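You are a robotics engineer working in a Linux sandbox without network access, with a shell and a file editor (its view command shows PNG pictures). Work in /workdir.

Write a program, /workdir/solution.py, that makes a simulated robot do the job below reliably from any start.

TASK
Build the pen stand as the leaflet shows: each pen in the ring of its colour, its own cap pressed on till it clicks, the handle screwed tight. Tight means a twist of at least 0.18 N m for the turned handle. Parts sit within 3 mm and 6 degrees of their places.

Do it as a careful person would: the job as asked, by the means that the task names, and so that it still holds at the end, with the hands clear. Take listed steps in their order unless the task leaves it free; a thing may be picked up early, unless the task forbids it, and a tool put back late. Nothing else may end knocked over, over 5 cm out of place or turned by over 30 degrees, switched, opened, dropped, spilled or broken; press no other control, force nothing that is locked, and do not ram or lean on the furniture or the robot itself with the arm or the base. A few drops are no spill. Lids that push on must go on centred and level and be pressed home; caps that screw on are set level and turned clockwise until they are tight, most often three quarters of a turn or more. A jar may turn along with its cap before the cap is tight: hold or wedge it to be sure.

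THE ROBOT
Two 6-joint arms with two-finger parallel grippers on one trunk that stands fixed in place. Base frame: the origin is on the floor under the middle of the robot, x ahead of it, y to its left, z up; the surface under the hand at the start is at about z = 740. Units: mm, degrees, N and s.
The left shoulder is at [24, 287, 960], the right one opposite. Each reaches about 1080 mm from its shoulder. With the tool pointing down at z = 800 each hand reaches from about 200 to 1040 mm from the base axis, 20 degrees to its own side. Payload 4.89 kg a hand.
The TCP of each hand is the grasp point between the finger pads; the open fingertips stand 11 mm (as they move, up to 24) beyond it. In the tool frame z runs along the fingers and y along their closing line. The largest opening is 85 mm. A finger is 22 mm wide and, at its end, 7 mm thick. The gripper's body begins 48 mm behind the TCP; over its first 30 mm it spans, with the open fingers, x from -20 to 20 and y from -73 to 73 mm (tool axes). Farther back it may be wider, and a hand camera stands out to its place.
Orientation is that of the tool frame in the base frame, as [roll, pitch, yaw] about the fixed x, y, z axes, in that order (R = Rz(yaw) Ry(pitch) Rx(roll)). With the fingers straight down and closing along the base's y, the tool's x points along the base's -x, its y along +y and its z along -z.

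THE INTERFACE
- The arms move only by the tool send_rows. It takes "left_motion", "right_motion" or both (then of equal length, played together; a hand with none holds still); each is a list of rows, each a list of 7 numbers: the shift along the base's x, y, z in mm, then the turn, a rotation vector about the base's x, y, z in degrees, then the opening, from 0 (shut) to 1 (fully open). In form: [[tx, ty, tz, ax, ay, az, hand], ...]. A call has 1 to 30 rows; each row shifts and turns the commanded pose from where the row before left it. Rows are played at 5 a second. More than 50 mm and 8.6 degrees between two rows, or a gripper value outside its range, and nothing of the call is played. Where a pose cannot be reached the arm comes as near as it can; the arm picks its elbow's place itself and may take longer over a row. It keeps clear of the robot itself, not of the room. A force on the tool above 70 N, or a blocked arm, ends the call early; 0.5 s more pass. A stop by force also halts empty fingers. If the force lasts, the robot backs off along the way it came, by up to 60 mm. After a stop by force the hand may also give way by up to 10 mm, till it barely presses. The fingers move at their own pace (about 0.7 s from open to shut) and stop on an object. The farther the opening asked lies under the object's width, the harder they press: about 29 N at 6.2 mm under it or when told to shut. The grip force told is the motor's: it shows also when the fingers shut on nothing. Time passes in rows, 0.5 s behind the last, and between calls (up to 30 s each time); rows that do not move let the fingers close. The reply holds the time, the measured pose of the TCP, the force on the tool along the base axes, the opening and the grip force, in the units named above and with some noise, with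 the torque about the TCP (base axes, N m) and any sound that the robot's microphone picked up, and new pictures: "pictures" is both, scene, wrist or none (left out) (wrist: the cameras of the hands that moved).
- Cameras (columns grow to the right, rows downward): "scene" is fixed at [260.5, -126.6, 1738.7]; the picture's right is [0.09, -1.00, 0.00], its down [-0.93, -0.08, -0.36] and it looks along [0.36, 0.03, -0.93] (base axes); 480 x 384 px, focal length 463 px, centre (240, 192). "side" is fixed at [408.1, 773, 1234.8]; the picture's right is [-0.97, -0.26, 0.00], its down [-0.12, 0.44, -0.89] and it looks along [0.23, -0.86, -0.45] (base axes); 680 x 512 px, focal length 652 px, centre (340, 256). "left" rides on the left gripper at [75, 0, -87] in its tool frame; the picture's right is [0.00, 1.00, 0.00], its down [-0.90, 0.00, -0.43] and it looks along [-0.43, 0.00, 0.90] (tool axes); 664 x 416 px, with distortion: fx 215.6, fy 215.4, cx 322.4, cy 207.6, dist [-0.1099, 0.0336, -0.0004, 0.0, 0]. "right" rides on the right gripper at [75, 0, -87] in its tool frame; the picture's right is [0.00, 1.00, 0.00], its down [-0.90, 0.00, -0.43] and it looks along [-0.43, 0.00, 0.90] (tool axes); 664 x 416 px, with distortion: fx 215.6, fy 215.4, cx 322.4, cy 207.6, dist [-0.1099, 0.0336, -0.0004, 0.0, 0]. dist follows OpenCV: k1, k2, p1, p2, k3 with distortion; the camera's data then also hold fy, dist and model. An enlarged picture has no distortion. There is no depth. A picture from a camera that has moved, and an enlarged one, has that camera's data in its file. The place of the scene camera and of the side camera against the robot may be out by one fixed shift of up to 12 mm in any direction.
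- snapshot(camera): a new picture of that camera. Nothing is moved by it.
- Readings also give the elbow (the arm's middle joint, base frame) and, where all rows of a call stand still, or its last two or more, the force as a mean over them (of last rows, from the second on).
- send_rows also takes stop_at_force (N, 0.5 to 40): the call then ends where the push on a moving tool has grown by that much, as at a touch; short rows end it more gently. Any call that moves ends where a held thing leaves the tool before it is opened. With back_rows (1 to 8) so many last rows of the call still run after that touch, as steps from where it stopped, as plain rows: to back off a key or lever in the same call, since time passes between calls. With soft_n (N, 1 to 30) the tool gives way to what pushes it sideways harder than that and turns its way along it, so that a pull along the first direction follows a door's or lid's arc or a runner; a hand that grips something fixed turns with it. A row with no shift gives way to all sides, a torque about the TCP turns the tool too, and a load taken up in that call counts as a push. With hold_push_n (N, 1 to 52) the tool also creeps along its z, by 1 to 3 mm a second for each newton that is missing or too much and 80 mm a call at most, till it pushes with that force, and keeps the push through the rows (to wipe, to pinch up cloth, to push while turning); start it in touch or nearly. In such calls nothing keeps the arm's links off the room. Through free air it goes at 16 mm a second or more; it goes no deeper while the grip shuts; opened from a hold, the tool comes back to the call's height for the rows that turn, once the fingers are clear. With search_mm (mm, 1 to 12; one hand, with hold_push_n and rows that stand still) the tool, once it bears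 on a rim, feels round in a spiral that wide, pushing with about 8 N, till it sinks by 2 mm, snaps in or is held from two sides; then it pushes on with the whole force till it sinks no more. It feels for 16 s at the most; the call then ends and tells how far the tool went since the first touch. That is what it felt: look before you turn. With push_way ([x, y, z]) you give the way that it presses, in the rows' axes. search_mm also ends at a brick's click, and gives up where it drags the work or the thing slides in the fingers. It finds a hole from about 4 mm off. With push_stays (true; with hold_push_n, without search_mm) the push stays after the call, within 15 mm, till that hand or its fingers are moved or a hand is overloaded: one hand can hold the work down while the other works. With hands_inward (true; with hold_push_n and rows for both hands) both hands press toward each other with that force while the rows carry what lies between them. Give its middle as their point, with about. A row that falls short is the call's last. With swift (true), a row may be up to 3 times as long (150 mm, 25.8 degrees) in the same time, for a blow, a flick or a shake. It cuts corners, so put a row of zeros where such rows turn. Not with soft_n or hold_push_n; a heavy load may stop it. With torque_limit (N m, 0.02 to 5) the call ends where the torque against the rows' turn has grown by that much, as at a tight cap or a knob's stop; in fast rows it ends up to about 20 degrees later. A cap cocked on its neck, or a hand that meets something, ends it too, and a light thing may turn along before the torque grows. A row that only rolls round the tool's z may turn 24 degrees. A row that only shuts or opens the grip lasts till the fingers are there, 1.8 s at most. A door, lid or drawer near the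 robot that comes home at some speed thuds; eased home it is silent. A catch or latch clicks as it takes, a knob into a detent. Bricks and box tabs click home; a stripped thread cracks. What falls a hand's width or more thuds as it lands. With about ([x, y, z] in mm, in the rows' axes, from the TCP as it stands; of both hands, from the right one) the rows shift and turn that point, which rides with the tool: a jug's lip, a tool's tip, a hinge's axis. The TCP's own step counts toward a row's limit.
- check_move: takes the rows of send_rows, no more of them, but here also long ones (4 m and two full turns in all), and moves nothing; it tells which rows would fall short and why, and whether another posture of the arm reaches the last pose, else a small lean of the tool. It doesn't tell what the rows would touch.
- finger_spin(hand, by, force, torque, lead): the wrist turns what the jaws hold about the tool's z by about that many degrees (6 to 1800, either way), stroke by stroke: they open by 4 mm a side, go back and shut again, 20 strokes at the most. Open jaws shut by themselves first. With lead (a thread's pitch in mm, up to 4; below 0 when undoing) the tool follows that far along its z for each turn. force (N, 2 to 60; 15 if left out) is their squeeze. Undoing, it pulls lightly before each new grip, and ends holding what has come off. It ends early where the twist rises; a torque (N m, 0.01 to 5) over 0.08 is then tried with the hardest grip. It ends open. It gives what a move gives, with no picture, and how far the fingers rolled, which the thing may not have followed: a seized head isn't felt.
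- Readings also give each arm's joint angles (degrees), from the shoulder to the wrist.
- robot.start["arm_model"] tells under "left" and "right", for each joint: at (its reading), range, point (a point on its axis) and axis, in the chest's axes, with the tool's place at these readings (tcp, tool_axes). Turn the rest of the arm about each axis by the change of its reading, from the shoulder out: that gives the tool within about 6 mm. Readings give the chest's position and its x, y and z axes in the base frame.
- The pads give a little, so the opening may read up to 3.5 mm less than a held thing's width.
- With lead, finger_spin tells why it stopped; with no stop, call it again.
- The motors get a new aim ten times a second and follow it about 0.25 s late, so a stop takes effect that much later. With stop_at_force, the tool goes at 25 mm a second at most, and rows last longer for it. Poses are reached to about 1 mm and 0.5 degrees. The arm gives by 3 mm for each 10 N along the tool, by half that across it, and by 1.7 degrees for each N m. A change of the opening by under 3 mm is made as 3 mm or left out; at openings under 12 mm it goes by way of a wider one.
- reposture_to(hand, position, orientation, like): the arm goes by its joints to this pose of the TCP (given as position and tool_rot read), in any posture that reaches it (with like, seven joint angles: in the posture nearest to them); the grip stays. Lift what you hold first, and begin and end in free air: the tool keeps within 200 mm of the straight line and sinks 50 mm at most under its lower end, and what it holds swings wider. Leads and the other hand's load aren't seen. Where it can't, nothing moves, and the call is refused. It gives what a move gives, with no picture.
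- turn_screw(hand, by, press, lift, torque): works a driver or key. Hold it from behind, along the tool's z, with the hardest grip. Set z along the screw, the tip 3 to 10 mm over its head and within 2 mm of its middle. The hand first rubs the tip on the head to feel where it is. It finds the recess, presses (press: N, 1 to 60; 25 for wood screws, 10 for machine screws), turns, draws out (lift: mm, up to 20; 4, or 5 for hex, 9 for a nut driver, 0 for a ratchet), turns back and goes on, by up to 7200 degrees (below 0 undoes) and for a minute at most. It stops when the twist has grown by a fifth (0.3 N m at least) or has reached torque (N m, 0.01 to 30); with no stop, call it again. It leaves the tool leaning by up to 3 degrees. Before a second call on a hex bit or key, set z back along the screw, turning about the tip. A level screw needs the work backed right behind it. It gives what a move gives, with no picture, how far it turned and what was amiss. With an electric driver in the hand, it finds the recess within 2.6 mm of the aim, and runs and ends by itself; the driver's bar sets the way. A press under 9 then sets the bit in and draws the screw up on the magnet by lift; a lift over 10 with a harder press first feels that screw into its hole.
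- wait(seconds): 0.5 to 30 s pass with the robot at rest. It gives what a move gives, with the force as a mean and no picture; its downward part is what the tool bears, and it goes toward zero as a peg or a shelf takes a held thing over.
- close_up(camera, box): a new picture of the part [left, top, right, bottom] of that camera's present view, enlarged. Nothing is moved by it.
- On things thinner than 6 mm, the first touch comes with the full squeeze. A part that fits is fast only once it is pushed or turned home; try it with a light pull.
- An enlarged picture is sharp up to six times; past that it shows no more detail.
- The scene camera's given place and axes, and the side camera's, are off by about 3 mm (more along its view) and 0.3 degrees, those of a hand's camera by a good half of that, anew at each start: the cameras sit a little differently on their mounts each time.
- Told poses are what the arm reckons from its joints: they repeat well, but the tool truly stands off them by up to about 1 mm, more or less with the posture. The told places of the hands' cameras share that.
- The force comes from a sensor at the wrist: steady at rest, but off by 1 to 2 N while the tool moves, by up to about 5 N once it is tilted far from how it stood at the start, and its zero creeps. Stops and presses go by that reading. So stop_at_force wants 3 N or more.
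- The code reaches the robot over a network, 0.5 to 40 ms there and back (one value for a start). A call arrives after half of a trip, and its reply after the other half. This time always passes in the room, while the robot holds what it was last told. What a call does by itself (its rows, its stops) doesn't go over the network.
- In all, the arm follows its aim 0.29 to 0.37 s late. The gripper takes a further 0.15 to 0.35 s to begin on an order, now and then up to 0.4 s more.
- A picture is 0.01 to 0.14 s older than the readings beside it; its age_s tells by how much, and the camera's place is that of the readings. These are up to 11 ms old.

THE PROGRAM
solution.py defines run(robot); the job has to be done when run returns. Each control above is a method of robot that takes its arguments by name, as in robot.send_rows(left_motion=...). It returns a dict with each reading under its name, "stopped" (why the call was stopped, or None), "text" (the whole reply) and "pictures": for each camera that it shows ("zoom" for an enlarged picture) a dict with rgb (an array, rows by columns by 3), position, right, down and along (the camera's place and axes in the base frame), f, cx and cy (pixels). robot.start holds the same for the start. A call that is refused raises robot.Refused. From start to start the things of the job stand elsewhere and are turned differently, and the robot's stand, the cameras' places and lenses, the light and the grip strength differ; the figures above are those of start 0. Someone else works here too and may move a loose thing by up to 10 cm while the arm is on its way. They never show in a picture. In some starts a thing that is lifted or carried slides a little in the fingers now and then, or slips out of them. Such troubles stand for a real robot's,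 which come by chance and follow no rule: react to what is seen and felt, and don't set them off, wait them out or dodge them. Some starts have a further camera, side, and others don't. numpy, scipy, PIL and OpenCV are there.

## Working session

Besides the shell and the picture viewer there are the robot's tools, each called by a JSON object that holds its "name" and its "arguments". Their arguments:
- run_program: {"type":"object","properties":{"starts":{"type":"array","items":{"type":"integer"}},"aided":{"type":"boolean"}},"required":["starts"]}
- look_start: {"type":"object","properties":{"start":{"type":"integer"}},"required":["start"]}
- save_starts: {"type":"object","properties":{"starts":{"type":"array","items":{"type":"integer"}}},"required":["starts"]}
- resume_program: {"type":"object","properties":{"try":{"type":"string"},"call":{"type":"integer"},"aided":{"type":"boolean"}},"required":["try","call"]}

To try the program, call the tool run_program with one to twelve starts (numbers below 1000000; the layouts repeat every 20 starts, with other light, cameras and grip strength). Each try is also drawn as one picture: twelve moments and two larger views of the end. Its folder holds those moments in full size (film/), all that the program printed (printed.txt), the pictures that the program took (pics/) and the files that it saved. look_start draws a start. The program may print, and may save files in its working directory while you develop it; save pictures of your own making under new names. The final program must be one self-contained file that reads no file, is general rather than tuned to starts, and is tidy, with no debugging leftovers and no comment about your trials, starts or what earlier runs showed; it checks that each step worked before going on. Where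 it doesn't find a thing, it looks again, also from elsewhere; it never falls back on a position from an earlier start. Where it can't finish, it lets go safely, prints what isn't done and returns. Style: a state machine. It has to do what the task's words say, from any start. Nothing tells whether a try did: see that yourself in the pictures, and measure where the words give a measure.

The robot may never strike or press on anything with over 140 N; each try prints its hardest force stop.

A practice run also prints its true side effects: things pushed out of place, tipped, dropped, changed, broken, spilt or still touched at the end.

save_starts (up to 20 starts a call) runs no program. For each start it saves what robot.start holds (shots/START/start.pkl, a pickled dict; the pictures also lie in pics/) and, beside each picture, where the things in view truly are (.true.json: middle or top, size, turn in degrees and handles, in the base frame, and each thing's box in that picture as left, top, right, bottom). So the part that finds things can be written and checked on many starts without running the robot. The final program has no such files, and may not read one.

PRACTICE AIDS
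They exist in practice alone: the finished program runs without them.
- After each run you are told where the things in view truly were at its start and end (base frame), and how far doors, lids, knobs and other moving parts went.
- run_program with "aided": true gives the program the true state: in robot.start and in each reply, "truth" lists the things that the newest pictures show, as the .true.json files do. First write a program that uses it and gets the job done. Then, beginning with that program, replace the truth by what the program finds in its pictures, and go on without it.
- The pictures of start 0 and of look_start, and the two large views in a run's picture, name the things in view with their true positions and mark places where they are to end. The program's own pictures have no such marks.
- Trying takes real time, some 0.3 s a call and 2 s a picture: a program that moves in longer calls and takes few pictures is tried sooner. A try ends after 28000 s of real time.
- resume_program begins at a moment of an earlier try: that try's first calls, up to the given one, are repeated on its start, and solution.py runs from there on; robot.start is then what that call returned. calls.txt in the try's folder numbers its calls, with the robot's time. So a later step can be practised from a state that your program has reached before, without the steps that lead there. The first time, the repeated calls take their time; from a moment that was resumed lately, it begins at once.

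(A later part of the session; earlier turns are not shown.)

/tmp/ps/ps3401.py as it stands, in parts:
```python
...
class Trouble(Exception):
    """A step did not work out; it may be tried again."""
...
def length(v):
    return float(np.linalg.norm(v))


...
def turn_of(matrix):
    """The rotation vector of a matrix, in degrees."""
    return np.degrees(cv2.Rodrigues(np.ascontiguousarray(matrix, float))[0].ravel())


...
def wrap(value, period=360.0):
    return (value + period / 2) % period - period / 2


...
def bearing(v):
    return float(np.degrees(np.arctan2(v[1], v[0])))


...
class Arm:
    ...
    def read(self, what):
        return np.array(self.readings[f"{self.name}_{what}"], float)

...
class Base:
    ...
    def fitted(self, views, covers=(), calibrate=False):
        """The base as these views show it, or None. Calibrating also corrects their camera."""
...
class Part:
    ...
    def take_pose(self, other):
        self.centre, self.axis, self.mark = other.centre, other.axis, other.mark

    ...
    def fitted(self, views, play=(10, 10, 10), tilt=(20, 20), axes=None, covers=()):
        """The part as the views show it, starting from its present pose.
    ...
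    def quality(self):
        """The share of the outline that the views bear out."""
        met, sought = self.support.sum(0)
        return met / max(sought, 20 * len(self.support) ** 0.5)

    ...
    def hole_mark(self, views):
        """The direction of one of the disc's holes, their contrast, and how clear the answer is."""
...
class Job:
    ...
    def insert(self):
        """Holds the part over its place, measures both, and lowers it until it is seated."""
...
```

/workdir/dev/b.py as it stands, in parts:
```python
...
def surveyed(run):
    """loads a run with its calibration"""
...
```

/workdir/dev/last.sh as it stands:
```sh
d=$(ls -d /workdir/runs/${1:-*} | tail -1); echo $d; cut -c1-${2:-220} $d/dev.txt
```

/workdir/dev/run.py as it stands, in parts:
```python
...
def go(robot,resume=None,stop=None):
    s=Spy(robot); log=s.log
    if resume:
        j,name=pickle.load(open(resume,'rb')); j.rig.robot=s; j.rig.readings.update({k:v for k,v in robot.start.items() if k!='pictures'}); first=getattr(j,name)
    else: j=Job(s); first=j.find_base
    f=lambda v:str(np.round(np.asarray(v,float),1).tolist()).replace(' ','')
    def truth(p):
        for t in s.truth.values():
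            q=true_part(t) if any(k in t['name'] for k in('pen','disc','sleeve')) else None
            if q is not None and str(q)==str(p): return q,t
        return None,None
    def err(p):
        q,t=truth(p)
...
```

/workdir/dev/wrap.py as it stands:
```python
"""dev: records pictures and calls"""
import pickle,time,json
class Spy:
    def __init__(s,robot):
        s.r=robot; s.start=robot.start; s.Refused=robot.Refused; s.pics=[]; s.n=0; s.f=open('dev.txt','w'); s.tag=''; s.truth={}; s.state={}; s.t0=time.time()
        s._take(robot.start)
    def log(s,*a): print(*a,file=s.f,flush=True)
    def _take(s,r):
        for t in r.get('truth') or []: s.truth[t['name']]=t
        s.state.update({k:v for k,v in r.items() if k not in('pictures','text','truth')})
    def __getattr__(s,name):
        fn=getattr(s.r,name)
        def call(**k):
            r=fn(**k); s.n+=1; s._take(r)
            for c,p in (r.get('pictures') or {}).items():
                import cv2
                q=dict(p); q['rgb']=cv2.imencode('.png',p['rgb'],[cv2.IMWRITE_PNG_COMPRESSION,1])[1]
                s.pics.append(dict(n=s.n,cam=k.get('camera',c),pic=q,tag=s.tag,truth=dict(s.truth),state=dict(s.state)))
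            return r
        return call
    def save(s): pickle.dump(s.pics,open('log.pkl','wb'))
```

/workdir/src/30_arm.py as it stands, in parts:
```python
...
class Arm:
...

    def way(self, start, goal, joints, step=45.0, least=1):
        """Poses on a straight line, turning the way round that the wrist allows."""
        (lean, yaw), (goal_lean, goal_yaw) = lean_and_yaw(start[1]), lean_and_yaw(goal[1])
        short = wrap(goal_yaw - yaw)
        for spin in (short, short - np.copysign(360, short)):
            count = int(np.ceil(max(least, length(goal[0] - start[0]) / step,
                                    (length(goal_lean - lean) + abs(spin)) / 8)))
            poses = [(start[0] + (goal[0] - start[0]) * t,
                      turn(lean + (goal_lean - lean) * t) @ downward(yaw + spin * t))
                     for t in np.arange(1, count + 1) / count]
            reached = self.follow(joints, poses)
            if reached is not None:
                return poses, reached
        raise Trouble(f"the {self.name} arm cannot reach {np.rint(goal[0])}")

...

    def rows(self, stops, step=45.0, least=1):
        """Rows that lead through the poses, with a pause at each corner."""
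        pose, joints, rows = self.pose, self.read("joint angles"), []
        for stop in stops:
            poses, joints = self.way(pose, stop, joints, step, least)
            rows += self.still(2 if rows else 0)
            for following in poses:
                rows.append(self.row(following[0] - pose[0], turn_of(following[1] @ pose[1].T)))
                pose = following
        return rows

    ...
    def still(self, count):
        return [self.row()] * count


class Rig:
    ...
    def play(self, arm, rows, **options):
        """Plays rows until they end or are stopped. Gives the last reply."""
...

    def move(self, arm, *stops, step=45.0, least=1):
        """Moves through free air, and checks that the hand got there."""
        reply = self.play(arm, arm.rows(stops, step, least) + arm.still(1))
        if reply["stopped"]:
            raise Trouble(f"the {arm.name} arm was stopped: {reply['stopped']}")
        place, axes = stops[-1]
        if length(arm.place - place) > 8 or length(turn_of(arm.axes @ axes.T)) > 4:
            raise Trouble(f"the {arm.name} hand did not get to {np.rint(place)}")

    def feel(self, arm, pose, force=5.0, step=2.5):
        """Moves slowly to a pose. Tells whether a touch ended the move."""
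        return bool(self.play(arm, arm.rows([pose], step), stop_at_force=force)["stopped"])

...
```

```bash
cd /workdir && sh dev/last.sh | head -210
```

```text
/workdir/runs/018_start0
find_base None #0 t0 r0
calibrate None #3 t0 r2
survey  #29 t42 r19
  update missing |
inspect sleeve #49 t69 r41
  study True 2 err [0.2,0.5,0.2] 0deg 
pick sleeve #54 t83 r46
  shift [-0.0,0.1,0.0] cost 1.5 open 35.5 tilt 0
insert sleeve #60 t93 r50
  load True q0.83 d [0.2,0.4,-1.1] 0deg before err [0.5,-0.6,0.1] 0deg after err [0.3,-0.2,1.1] 0deg 
  feel True [0.3,-0.6,5.0] F [-0.5,0.4,1.3]
verify sleeve #70 t110 r59
  in_place True err [-0.2,0.5,0.2] 0deg
inspect disc #73 t111 r61
  study False 2 err [-0.6,0.7,1.7] 0deg 
  study True 3 err [-0.6,-0.2,0.7] 0deg mark -0.4 
pick disc #80 t122 r66
  shift [0.8,0.6,0.0] cost 0.0 open 39.3 tilt 0
insert disc #85 t130 r70
  load True q1.00 d [0.3,0.3,-0.7] 0deg before err [0.0,-0.0,0.1] 0deg mark 0.1 after err [-0.3,0.2,0.7] 0deg mark 0.1 
  feel True [0.4,-0.3,4.7] F [-0.3,0.7,1.3]
verify disc #94 t145 r79
  in_place True err [-0.3,0.4,0.7] 0deg mark 0.8
inspect purple cap SHIFT #97 t146 r84
  study True 2 err [1.1,0.3,0.8] 0deg  hollow [-9.0,-4.1]
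pick purple cap SHIFT #102 t156 r88
  shift [-0.1,-0.0,0.0] cost 0.0 open 29.2 tilt 0
set_aside purple cap SHIFT #107 t165 r92
  feel True [-0.1,-0.1,4.9] F [-0.4,0.0,1.3]
inspect red pen #111 t172 r96
  study True 2 err [-0.1,0.5,0.9] 0deg 
pick red pen #116 t179 r99
  shift [-0.0,0.4,0.0] cost 0.7 open 28.0 tilt 0
insert red pen #122 t194 r105
  load True q0.99 d [-1.2,0.5,-1.9] 1deg before err [-1.1,-0.4,0.5] 0deg after err [0.1,0.1,2.5] 0deg 
  feel True [0.5,-0.0,6.8] F [-0.4,0.0,1.6]
verify red pen #131 t211 r114
  in_place True err [-0.2,0.2,0.2] 0deg
inspect orange pen #134 t212 r116
  study True 2 err [0.3,0.3,0.8] 0deg 
pick orange pen #139 t219 r119
  shift [-0.9,0.2,0.0] cost 0.0 open 28.0 tilt 0
insert orange pen #145 t232 r124
  load True q0.71 d [-0.6,0.3,-0.7] 0deg before err [-1.0,0.2,0.8] 0deg after err [-0.3,0.5,1.6] 0deg 
  feel True [0.3,-0.3,5.3] F [-0.7,0.2,1.6]
verify orange pen #154 t250 r133
  in_place True err [0.3,0.6,0.2] 0deg
inspect yellow pen #157 t251 r135
  study True 2 err [0.2,0.2,0.8] 0deg 
pick yellow pen #161 t257 r138
  shift [-0.5,0.6,0.0] cost 0.7 open 28.0 tilt 0
insert yellow pen #167 t272 r145
  load True q0.94 d [-1.3,0.3,-1.4] 1deg before err [-1.2,0.1,0.1] 1deg after err [0.1,0.4,1.5] 2deg 
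  feel True [0.2,-0.3,6.1] F [-0.1,0.6,1.3]
verify yellow pen #176 t290 r156
  in_place True err [-0.4,0.7,0.2] 0deg
inspect green pen #179 t291 r157
  study True 2 err [0.1,0.4,0.9] 0deg 
pick green pen #184 t298 r161
  shift [-0.5,-0.0,0.0] cost 0.0 open 28.0 tilt 0
  feel False [0.6,-0.2,-1.5] F [-0.3,0.4,1.1]
insert green pen #190 t311 r166
  load True q0.92 d [-0.1,0.1,-1.0] 0deg before err [-0.5,0.4,0.7] 0deg after err [-0.4,0.6,1.8] 0deg 
  feel True [-0.2,-0.1,5.8] F [-0.5,0.9,1.7]
verify green pen #199 t328 r177
  in_place True err [0.6,0.7,0.2] 0deg
inspect blue pen #202 t329 r179
  study True 2 err [0.1,0.3,0.8] 0deg 
pick blue pen #206 t334 r182
  shift [-0.3,0.6,0.0] cost 0.7 open 28.0 tilt 0
insert blue pen #212 t350 r188
  load True q0.98 d [-1.1,-0.0,-1.3] 1deg before err [-1.6,-0.3,0.8] 0deg after err [-0.5,-0.3,2.0] 1deg 
  feel True [0.3,-0.5,5.8] F [-0.7,0.3,1.6]
verify blue pen #221 t367 r198
  in_place True err [-0.4,1.4,0.2] 0deg
inspect purple pen #224 t369 r200
  study True 2 err [0.0,0.2,0.8] 0deg 
pick purple pen #228 t376 r204
  shift [-0.9,0.3,0.0] cost 0.0 open 28.0 tilt 0
insert purple pen #233 t388 r209
  load True q0.79 d [-0.7,0.3,-1.3] 0deg before err [-0.3,0.3,0.8] 0deg after err [0.4,0.6,2.1] 0deg 
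  feel True [0.2,-0.1,6.2] F [-0.2,0.2,0.7]
verify purple pen #242 t404 r219
  in_place True err [-0.2,0.3,0.2] 0deg
inspect pink pen #245 t405 r220
  study True 2 err [0.3,0.4,0.5] 0deg 
pick pink pen #249 t411 r223
  shift [-0.8,0.1,0.0] cost 0.0 open 28.0 tilt 0
  feel False [1.4,0.2,0.7] F [-0.3,0.1,0.7]
insert pink pen #255 t424 r229
  load True q0.80 d [-2.2,-0.0,-1.5] 2deg before err [-1.0,-0.5,0.0] 1deg after err [1.2,-0.6,1.5] 3deg 
  feel True [-0.1,-0.4,6.2] F [0.0,-0.5,1.4]
verify pink pen #264 t441 r241
  in_place True err [0.5,-0.3,0.2] 0deg
inspect red cap #267 t442 r243
  study True 2 err [-0.3,1.3,0.8] 1deg  hollow [5.0,-0.6]
pick red cap #272 t452 r247
  shift [-0.3,0.1,0.0] cost 0.4 open 29.2 tilt 0
hand_over red cap #277 t466 r252
  load True q0.92 d [1.0,0.2,-0.2] 0deg before err [-0.5,-1.2,-0.0] 1deg after err [-0.3,-0.6,0.8] 1deg  hollow [-9.0,-0.4]
insert red cap #289 t492 r267
  load True q1.00 d [-0.2,0.3,-0.6] 0deg before err [0.1,0.5,1.0] 0deg after err [0.3,0.8,1.6] 0deg 
  feel True [0.5,-0.8,6.0] F [-0.4,0.2,2.5]
press red cap #296 t503 r274
  HEARD  snap
verify red cap #300 t510 r280
  in_place True err [-0.1,1.0,-0.3] 0deg
inspect orange cap #303 t512 r282
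  study True 2 err [-0.0,0.4,0.8] 0deg  hollow [6.0,0.2]
pick orange cap #310 t522 r286
  shift [0.1,0.8,0.0] cost 0.2 open 29.2 tilt 0
hand_over orange cap #315 t533 r289
  load True q0.63 d [0.0,0.1,-0.8] 1deg before err [0.2,1.0,0.5] 19deg after err [0.2,0.4,1.0] 20deg  hollow [-9.0,-0.3]
insert orange cap #325 t550 r300
  load True q0.88 d [-0.3,0.2,0.7] 1deg before err [-0.1,0.5,1.6] 1deg after err [0.2,0.7,0.9] 1deg 
  feel True [0.3,-0.6,5.8] F [-0.8,0.3,2.0]
press orange cap #332 t562 r310
  HEARD  snap
verify orange cap #336 t569 r316
  in_place True err [-0.2,0.9,-0.3] 0deg
inspect yellow cap #339 t570 r318
  study True 2 err [-0.1,0.7,0.8] 1deg  hollow [3.5,0.4]
pick yellow cap #344 t580 r323
  shift [-0.4,0.5,0.0] cost 0.9 open 29.2 tilt 0
hand_over yellow cap #351 t596 r328
  load True q0.86 d [0.6,0.4,-0.6] 1deg before err [-0.2,-0.7,-0.9] 0deg after err [0.2,-0.8,-0.1] 1deg  hollow [-9.0,-0.2]
insert yellow cap #363 t621 r341
  load True q0.82 d [-0.1,0.4,-0.8] 1deg before err [-0.0,-1.1,1.0] 0deg after err [0.0,-0.7,1.8] 1deg 
  feel True [0.9,-0.4,6.6] F [-1.2,0.2,2.2]
press yellow cap #370 t633 r350
  HEARD  snap
  TROUBLE the left hand did not get to [662. -69. 936.]
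recover yellow cap #374 t641 r356
survey  #377 t646 r357
  update missing yellow cap |
  update missing yellow cap |
inspect green cap #417 t705 r396
  study True 2 err [0.2,0.5,0.8] 0deg  hollow [4.8,0.9]
pick green cap #421 t718 r400
  shift [0.4,0.3,0.0] cost 0.6 open 29.2 tilt 0
hand_over green cap #426 t727 r404
  load True q0.89 d [1.3,0.2,-0.4] 0deg before err [-0.5,-1.2,-1.3] 0deg after err [-0.3,-0.5,-0.0] 1deg  hollow [-9.0,-0.4]
insert green cap #437 t750 r417
  load True q0.82 d [-0.1,0.4,-0.9] 0deg before err [-0.0,-0.2,0.1] 0deg after err [0.1,0.1,1.0] 0deg 
  feel True [-0.0,-0.2,6.3] F [-0.4,0.1,2.7]
press green cap #444 t761 r426
  HEARD  snap
  TROUBLE the left hand did not get to [697. -41. 936.]
recover green cap #448 t769 r432
survey  #451 t774 r434
  update missing yellow cap green cap |
  update missing yellow cap green cap |
inspect blue cap #491 t834 r471
  study True 2 err [0.8,-0.0,0.8] 0deg  hollow [8.9,-2.8]
pick blue cap #495 t845 r475
  shift [0.1,-0.2,0.0] cost 0.5 open 29.2 tilt 0
hand_over blue cap #501 t856 r479
  load True q0.90 d [1.0,0.1,-0.2] 0deg before err [-0.6,-1.4,-0.7] 1deg after err [-0.5,-0.8,0.2] 1deg  hollow [-9.0,-0.7]
insert blue cap #512 t875 r490
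  load True q0.81 d [-0.2,0.3,-0.9] 0deg before err [0.1,-0.2,0.3] 0deg after err [0.3,0.1,1.2] 0deg 
  feel True [0.3,-0.5,6.1] F [-0.6,0.3,2.6]
press blue cap #519 t887 r498
  HEARD  snap
verify blue cap #523 t894 r504
  in_place True err [0.0,1.6,-0.3] 0deg
inspect purple cap #526 t895 r505
  study True 2 err [0.7,-0.3,0.8] 1deg  hollow [-9.0,-3.0]
pick purple cap #531 t902 r509
  shift [-0.6,0.2,-0.0] cost 0.0 open 29.2 tilt 0
hand_over purple cap #536 t911 r512
  load True q0.86 d [1.0,0.2,-0.4] 1deg before err [-0.1,-0.5,-0.6] 1deg after err [0.1,-0.0,0.4] 2deg  hollow [-9.0,-0.6]
insert purple cap #547 t932 r524
  load True q0.93 d [-0.1,0.3,-0.9] 0deg before err [-0.3,0.1,0.5] 0deg after err [-0.2,0.4,1.4] 0deg 
  feel True [-0.2,-1.2,6.3] F [-0.2,0.7,2.9]
press purple cap #554 t944 r532
  HEARD  snap
verify purple cap #558 t951 r537
  in_place True err [-0.0,0.7,-0.3] 0deg
inspect pink cap #561 t952 r539
  study True 2 err [0.4,0.8,0.8] 0deg  hollow [-9.0,0.0]
pick pink cap #566 t959 r542
  shift [0.1,0.1,0.0] cost 0.1 open 29.2 tilt 0
hand_over pink cap #571 t969 r546
  load True q0.90 d [0.7,0.1,-0.1] 1deg before err [-0.1,-1.2,-0.6] 1deg after err [0.0,-0.8,-0.1] 2deg  hollow [-9.0,-0.5]
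insert pink cap #582 t992 r556
  load True q0.79 d [-0.4,-0.0,-0.9] 0deg before err [-0.7,-0.4,-0.2] 1deg after err [-0.3,-0.4,0.8] 1deg 
  feel True [0.6,-0.4,6.1] F [-0.5,0.6,2.3]
press pink cap #589 t1003 r563
  HEARD  snap
  TROUBLE the left hand did not get to [620.  20. 936.]
recover pink cap #593 t1011 r570
survey  #596 t1016 r571
  update missing yellow cap green cap pink cap |
  update missing yellow cap green cap pink cap |
  TROUBLE the yellow cap is nowhere to be seen
recover yellow cap #636 t1073 r604
survey  #636 t1073 r604
  update missing yellow cap green cap pink cap |
  update missing yellow cap green cap pink cap |
  TROUBLE the yellow cap is nowhere to be seen
recover yellow cap #676 t1133 r637
survey  #676 t1133 r637
  update missing yellow cap green cap pink cap |
  update missing yellow cap green cap pink cap |
  TROUBLE the yellow cap is nowhere to be seen
recover yellow cap #716 t1195 r668
survey  #716 t1195 r668
  update missing yellow cap green cap pink cap |
  update missing yellow cap green cap pink cap |
```

View /workdir/runs/018_start0/film.png

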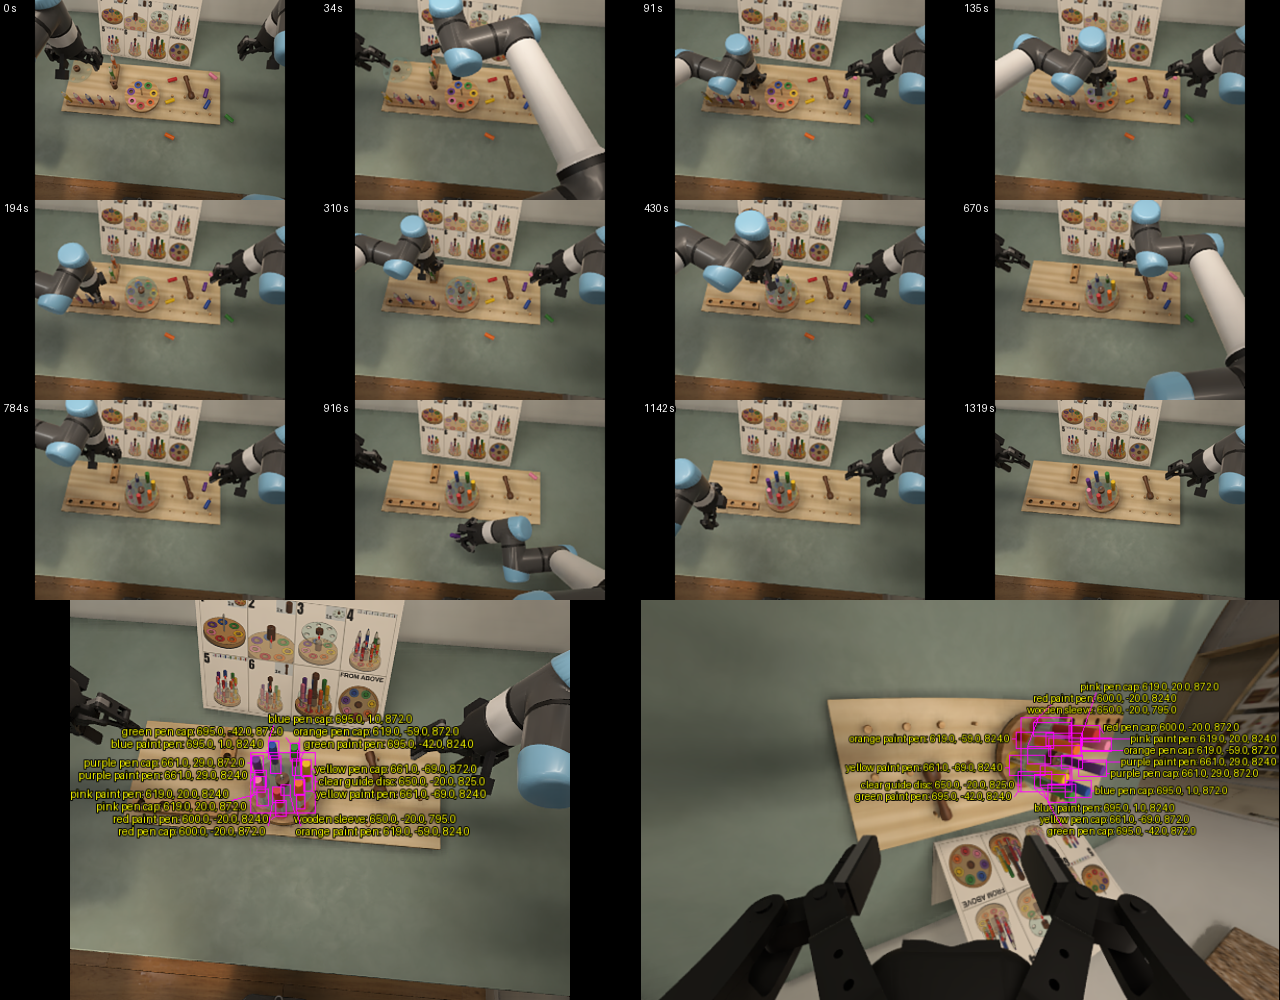

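```bash
cd /workdir && sed -n 365,378p runs/018_start0/calls.txt | cut -c1-260; ls runs/018_start0 runs/018_start0/states | head -40; du -sh runs/018_start0; df -h /workdir | tail -1
```

```text
365 625.9 s send_rows
366 626.0 s close_up
367 626.0 s close_up
368 627.9 s send_rows
369 629.0 s send_rows
370 633.3 s send_rows
371 635.2 s send_rows
372 637.1 s send_rows
373 639.4 s send_rows
374 640.9 s send_rows
375 642.4 s send_rows
376 643.9 s send_rows
377 646.5 s send_rows
378 650.4 s send_rows
runs/018_start0:
calls.txt
dev.txt
film
film.png
log.pkl
pics
printed.txt
solution.py
state.pkl
states

runs/018_start0/states:
102_pick.pkl
111_choose.pkl
116_pick.pkl
122_insert.pkl
131_verify.pkl
134_choose.pkl
139_pick.pkl
145_insert.pkl
154_verify.pkl
157_choose.pkl
161_pick.pkl
167_insert.pkl
176_verify.pkl
179_choose.pkl
184_pick.pkl
190_insert.pkl
199_verify.pkl
202_choose.pkl
206_pick.pkl
212_insert.pkl
221_verify.pkl
224_choose.pkl
228_pick.pkl
233_insert.pkl
242_verify.pkl
245_choose.pkl
249_pick.pkl
367M	runs/018_start0
/dev/vda        252G  2.5G   79G   4% /
```

```bash
cd /workdir && python - <<'E'
s=open('dev/wrap.py').read()
s=s.replace("s.f=open('dev.txt','w');","s.f=open('dev.txt','w'); s.tr=open('trace.txt','w');")
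s=s.replace("r=fn(**k); s.n+=1; s._take(r)\n","""r=fn(**k); s.n+=1; s._take(r)
            if name not in('snapshot','close_up'):
                import numpy as np
                f=lambda v:str(np.round(np.asarray(v,float),1).tolist()).replace(' ','')
                h='left' if 'left_motion' in k else 'right' if 'right_motion' in k else k.get('hand','left'); m=k.get(h+'_motion')
                t=r.get('text','')
                print(s.n,'t%.1f'%r['t'],name[:4],h[0],*([len(m),f(np.sum(m,0)[:3]),'o%.1f'%(m[-1][6]*85)] if m else []),{a:b for a,b in k.items() if 'motion' not in a and a!='hand'} or '','->',f(r[h+'_position']),'F',f(r[h+'_force']),'w',r[h+'_grip_width'],str(r.get('stopped') or '')[:70],t[t.index('heard'):].split('\\n')[0] if 'heard' in t else '',file=s.tr,flush=True)
""")
open('dev/wrap.py','w').write(s)
s=open('dev/run.py').read()
s=s.replace("first=getattr(j,name)\n","first=getattr(j,name); s.n=int(os.path.basename(resume).split('_')[0])\n")
open('dev/run.py','w').write(s)
E
ls runs/018_start0/states | grep 36
cat > solution.py <<'E'
import sys; sys.path.insert(0,'/workdir/dev')
from run import go
def run(robot): go(robot,resume='/workdir/runs/018_start0/states/363_insert.pkl',stop=lambda j,n:n in('recover','choose'))
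E
```

```text
336_verify.pkl
363_insert.pkl
536_hand_over.pkl
636_choose.pkl
636_recover.pkl
636_survey.pkl
```

{"name": "resume_program", "arguments": {"try": "018_start0", "call": 363, "aided": true}}

```text
start 0: the program ran to its end; ended at 642 s after 14 calls; force stops 0; side effects: none; picture: runs/019_start0/film.png
truly, at the start (base frame, mm): wooden sleeve middle [686.0, 106.0, 771.0], turned 100.0 degrees; clear guide disc middle [756.0, 290.0, 761.0], turned 4.0 degrees; red paint pen middle [595.0, 139.0, 812.0], turned -90.0 degrees; orange paint pen middle [775.0, 115.0, 812.0], turned -90.0 degrees; yellow paint pen middle [595.0, 280.0, 812.0], turned -90.0 degrees; green paint pen middle [720.0, 115.0, 812.0], turned -90.0 degrees; blue paint pen middle [595.0, 186.0, 812.0], turned -90.0 degrees; purple paint pen middle [595.0, 92.0, 812.0], turned -90.0 degrees; pink paint pen middle [595.0, 233.0, 812.0], turned -90.0 degrees; red pen cap middle [741.0, -145.0, 759.0], turned 22.0 degrees; orange pen cap middle [487.0, -151.0, 748.0], turned 157.0 degrees; yellow pen cap middle [638.0, -141.0, 759.0], turned 27.0 degrees; green pen cap middle [587.0, -398.0, 748.0], turned -38.0 degrees; blue pen cap middle [636.0, -301.0, 759.0], turned -117.0 degrees; purple pen cap middle [688.0, -295.0, 759.0], turned -103.0 degrees; pink pen cap middle [775.0, -326.0, 759.0], turned -38.0 degrees
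truly, at the end (base frame, mm): wooden sleeve middle [650.0, -20.0, 795.0], turned 101.0 degrees; clear guide disc middle [650.0, -20.0, 825.0], turned 13.0 degrees; red paint pen middle [600.0, -20.0, 824.0], turned -30.0 degrees; orange paint pen middle [619.0, -59.0, 824.0], turned -120.0 degrees; yellow paint pen middle [661.0, -69.0, 824.0], turned -30.0 degrees; green paint pen middle [694.0, -42.0, 824.0], turned -80.0 degrees; blue paint pen middle [695.0, 1.0, 824.0], turned -90.0 degrees; purple paint pen middle [661.0, 29.0, 824.0], turned -100.0 degrees; pink paint pen middle [619.0, 20.0, 824.0], turned -60.0 degrees; red pen cap middle [600.0, -20.0, 872.0], turned 179.0 degrees; orange pen cap middle [619.0, -59.0, 872.0], turned 144.0 degrees; yellow pen cap middle [661.0, -69.0, 872.0], turned 179.0 degrees; green pen cap middle [587.0, -398.0, 748.0], turned -38.0 degrees; blue pen cap middle [636.0, -301.0, 759.0], turned -117.0 degrees; purple pen cap middle [719.0, -289.0, 759.0], turned -103.0 degrees; pink pen cap middle [775.0, -326.0, 759.0], turned -38.0 degrees
the yellow cap is in its place
```

```bash
cd /workdir && sh dev/last.sh; cat runs/019_start0/trace.txt
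```

```text
/workdir/runs/019_start0
insert yellow cap #363 t621 r0
  load True q0.96 d [-0.5,0.4,-0.4] 0deg before err [-0.8,-0.3,0.4] 0deg after err [-0.3,0.1,0.8] 0deg 
  feel True [0.2,0.2,6.1] F [-1.1,0.0,2.4]
press yellow cap #370 t633 r11
  HEARD  snap
verify yellow cap #374 t640 r17
  in_place True err [0.1,1.2,-0.3] 0deg
364 t623.3 send l 5 [0.0,0.0,153.8] o0.0  -> [460.3,-0.4,952.2] F [-0.9,-0.8,0.3] w 16.9  
365 t625.8 send l 9 [200.7,-67.2,1.5] o0.0  -> [661.0,-68.2,954.0] F [-0.7,0.1,0.6] w 16.9  
368 t627.8 send l 2 [-0.4,0.1,-0.8] o0.0  -> [661.1,-68.1,952.8] F [-0.8,0.0,0.6] w 16.9  
369 t628.9 send l 2 [-0.5,0.0,-15.3] o0.0  -> [660.5,-68.1,937.5] F [-0.5,0.1,0.6] w 16.9  
370 t633.2 send l 18 [0.1,0.0,-44.7] o0.0 {'stop_at_force': 6} -> [660.8,-67.9,898.9] F [-1.1,0.0,2.4] w 16.9 stopped in row 18 (left hand): the force on the tool changed by as muc 
371 t635.1 send l 6 [0.0,0.0,0.0] o0.0 {'hold_push_n': 12} -> [661.1,-67.7,898.5] F [-1.1,0.0,10.9] w 16.9  
372 t637.0 send l 6 [0.0,0.0,0.0] o0.0 {'hold_push_n': 17} -> [661.0,-68.0,897.3] F [-1.4,-0.1,16.5] w 16.9  heard: snap
373 t638.9 send l 2 [0.0,0.0,0.0] o26.9  -> [660.7,-68.0,896.8] F [-0.6,0.1,1.0] w 27.3  
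374 t640.4 send l 4 [-0.1,0.1,38.0] o26.9  -> [660.8,-68.2,927.2] F [-0.7,-0.1,0.4] w 27.3  
375 t641.7 send l 3 [0.0,0.0,50.0] o26.9  -> [660.8,-67.3,977.4] F [-0.7,0.1,0.5] w 27.3  
```

```bash
cd /workdir && python - <<'E'
s=open('src/30_arm.py').read()
old=s[s.index("    def move(self, arm, *stops"):s.index("    def feel(")]
new='''    def move(self, arm, *stops, step=45.0):
        """Moves through free air, and makes up for what the hand falls short."""
        place, axes = stops[-1]
        for tolerance in (3.0, 8.0):
            reply = self.play(arm, arm.rows(stops, step) + arm.still(1))
            if reply["stopped"]:
                raise Trouble(f"the {arm.name} arm was stopped: {reply['stopped']}")
            if max(length(arm.place - place), 2 * length(turn_of(arm.axes @ axes.T))) < tolerance:
                return
            stops = stops[-1:]
        raise Trouble(f"the {arm.name} hand did not get to {np.rint(place)}")

'''
s=s.replace(old,new)
s=s.replace("def way(self, start, goal, joints, step=45.0, least=1):","def way(self, start, goal, joints, step):")
s=s.replace("max(least, length(goal[0]","max(1, length(goal[0]")
s=s.replace("def rows(self, stops, step=45.0, least=1):","def rows(self, stops, step=45.0):").replace("self.way(pose, stop, joints, step, least)","self.way(pose, stop, joints, step)")
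open('src/30_arm.py','w').write(s)
E
cat > dev/t4.py <<'E'
from b import *
import b
def loaded(run):
    L,sc,S,st=surveyed(run)
    return L,sc
if __name__=='__main__':
    L,sc=loaded(sys.argv[1])
    byname={str(p):p for p in sc.parts}
    tags=[]
    for e in L:
        if e['tag'].startswith('verify') and e['tag'] not in tags: tags.append(e['tag'])
    for tag in tags:
        es=[e for e in L if e['tag']==tag][:2]; vs=[e['v'] for e in es]
        p=byname[tag[7:]]; p.take_pose(sc.home(p))
        fits=[sc.base.fitted([v],sc.done+[p]) for v in vs]
        out=[]
        for q in sc.parts:
            if q.shape is CAP and byname[q.colour+' pen'] in sc.done+[p]:
                home=sc.home(q); f=home.fitted(vs,(4,4,6),(1,1),covers=[c for c in sc.done if c is not q and c.shape is not SLEEVE])
                out.append('%s%s%.2f/%.1f'%(q.colour[:2],'*' if q in sc.done+[p] else ' ',f.quality(),length(f.centre-home.centre)))
        print(tag.ljust(18),[None if f is None else round(length(f.centre-sc.base.centre),1) for f in fits],*out)
        if p.shape is DISC: print(wrap(bearing(p.hole_mark(vs)[0])-sc.base.phase,RING_STEP),p.hole_mark(vs)[1:])
        sc.done.append(p)
E
cd dev && python t4.py '018*'
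```

```text
verify sleeve      [0.1, 0.4]
verify disc        [0.1, 0.4]
-0.6298011356199567 (1.480405032634735, 5.36142161808283)
verify red pen     [0.2, 0.1] re 0.25/9.6
verify orange pen  [0.4, 0.1] re 0.00/1.3 or 0.23/10.0
verify yellow pen  [0.2, 0.2] re 0.00/1.1 or 0.00/0.0 ye 0.19/8.8
verify green pen   [0.2, None] re 0.02/3.1 or 0.00/0.0 ye 0.00/5.7 gr 0.12/2.8
verify blue pen    [0.2, None] re 0.00/8.8 or 0.00/3.2 ye 0.00/0.0 gr 0.00/0.0 bl 0.17/5.2
verify purple pen  [None, 0.1] re 0.00/0.7 or 0.00/0.6 ye 0.00/5.8 gr 0.00/0.0 bl 0.00/0.0 pu 0.20/6.0
verify pink pen    [None, 0.1] re 0.00/0.6 or 0.00/0.0 ye 0.00/9.3 gr 0.00/0.0 bl 0.00/0.0 pu 0.00/0.5 pi 0.21/8.4
verify red cap     [None, 0.5] re*0.97/1.5 or 0.04/9.5 ye 0.00/0.0 gr 0.00/0.0 bl 0.00/0.0 pu 0.00/0.0 pi 0.00/0.9
verify orange cap  [None, 0.5] re*0.98/0.6 or*1.00/1.5 ye 0.00/0.0 gr 0.00/0.0 bl 0.00/0.0 pu 0.00/0.9 pi 0.00/1.0
verify blue cap    [None, None] re*0.93/0.8 or*0.77/1.4 ye 1.00/1.3 gr 0.95/0.8 bl*1.00/1.0 pu 0.00/0.8 pi 0.38/18.6
verify purple cap  [None, 0.4] re*0.84/1.2 or*1.00/1.3 ye 1.00/1.3 gr 0.67/0.7 bl*0.97/0.5 pu*1.00/0.3 pi 0.00/0.0
```

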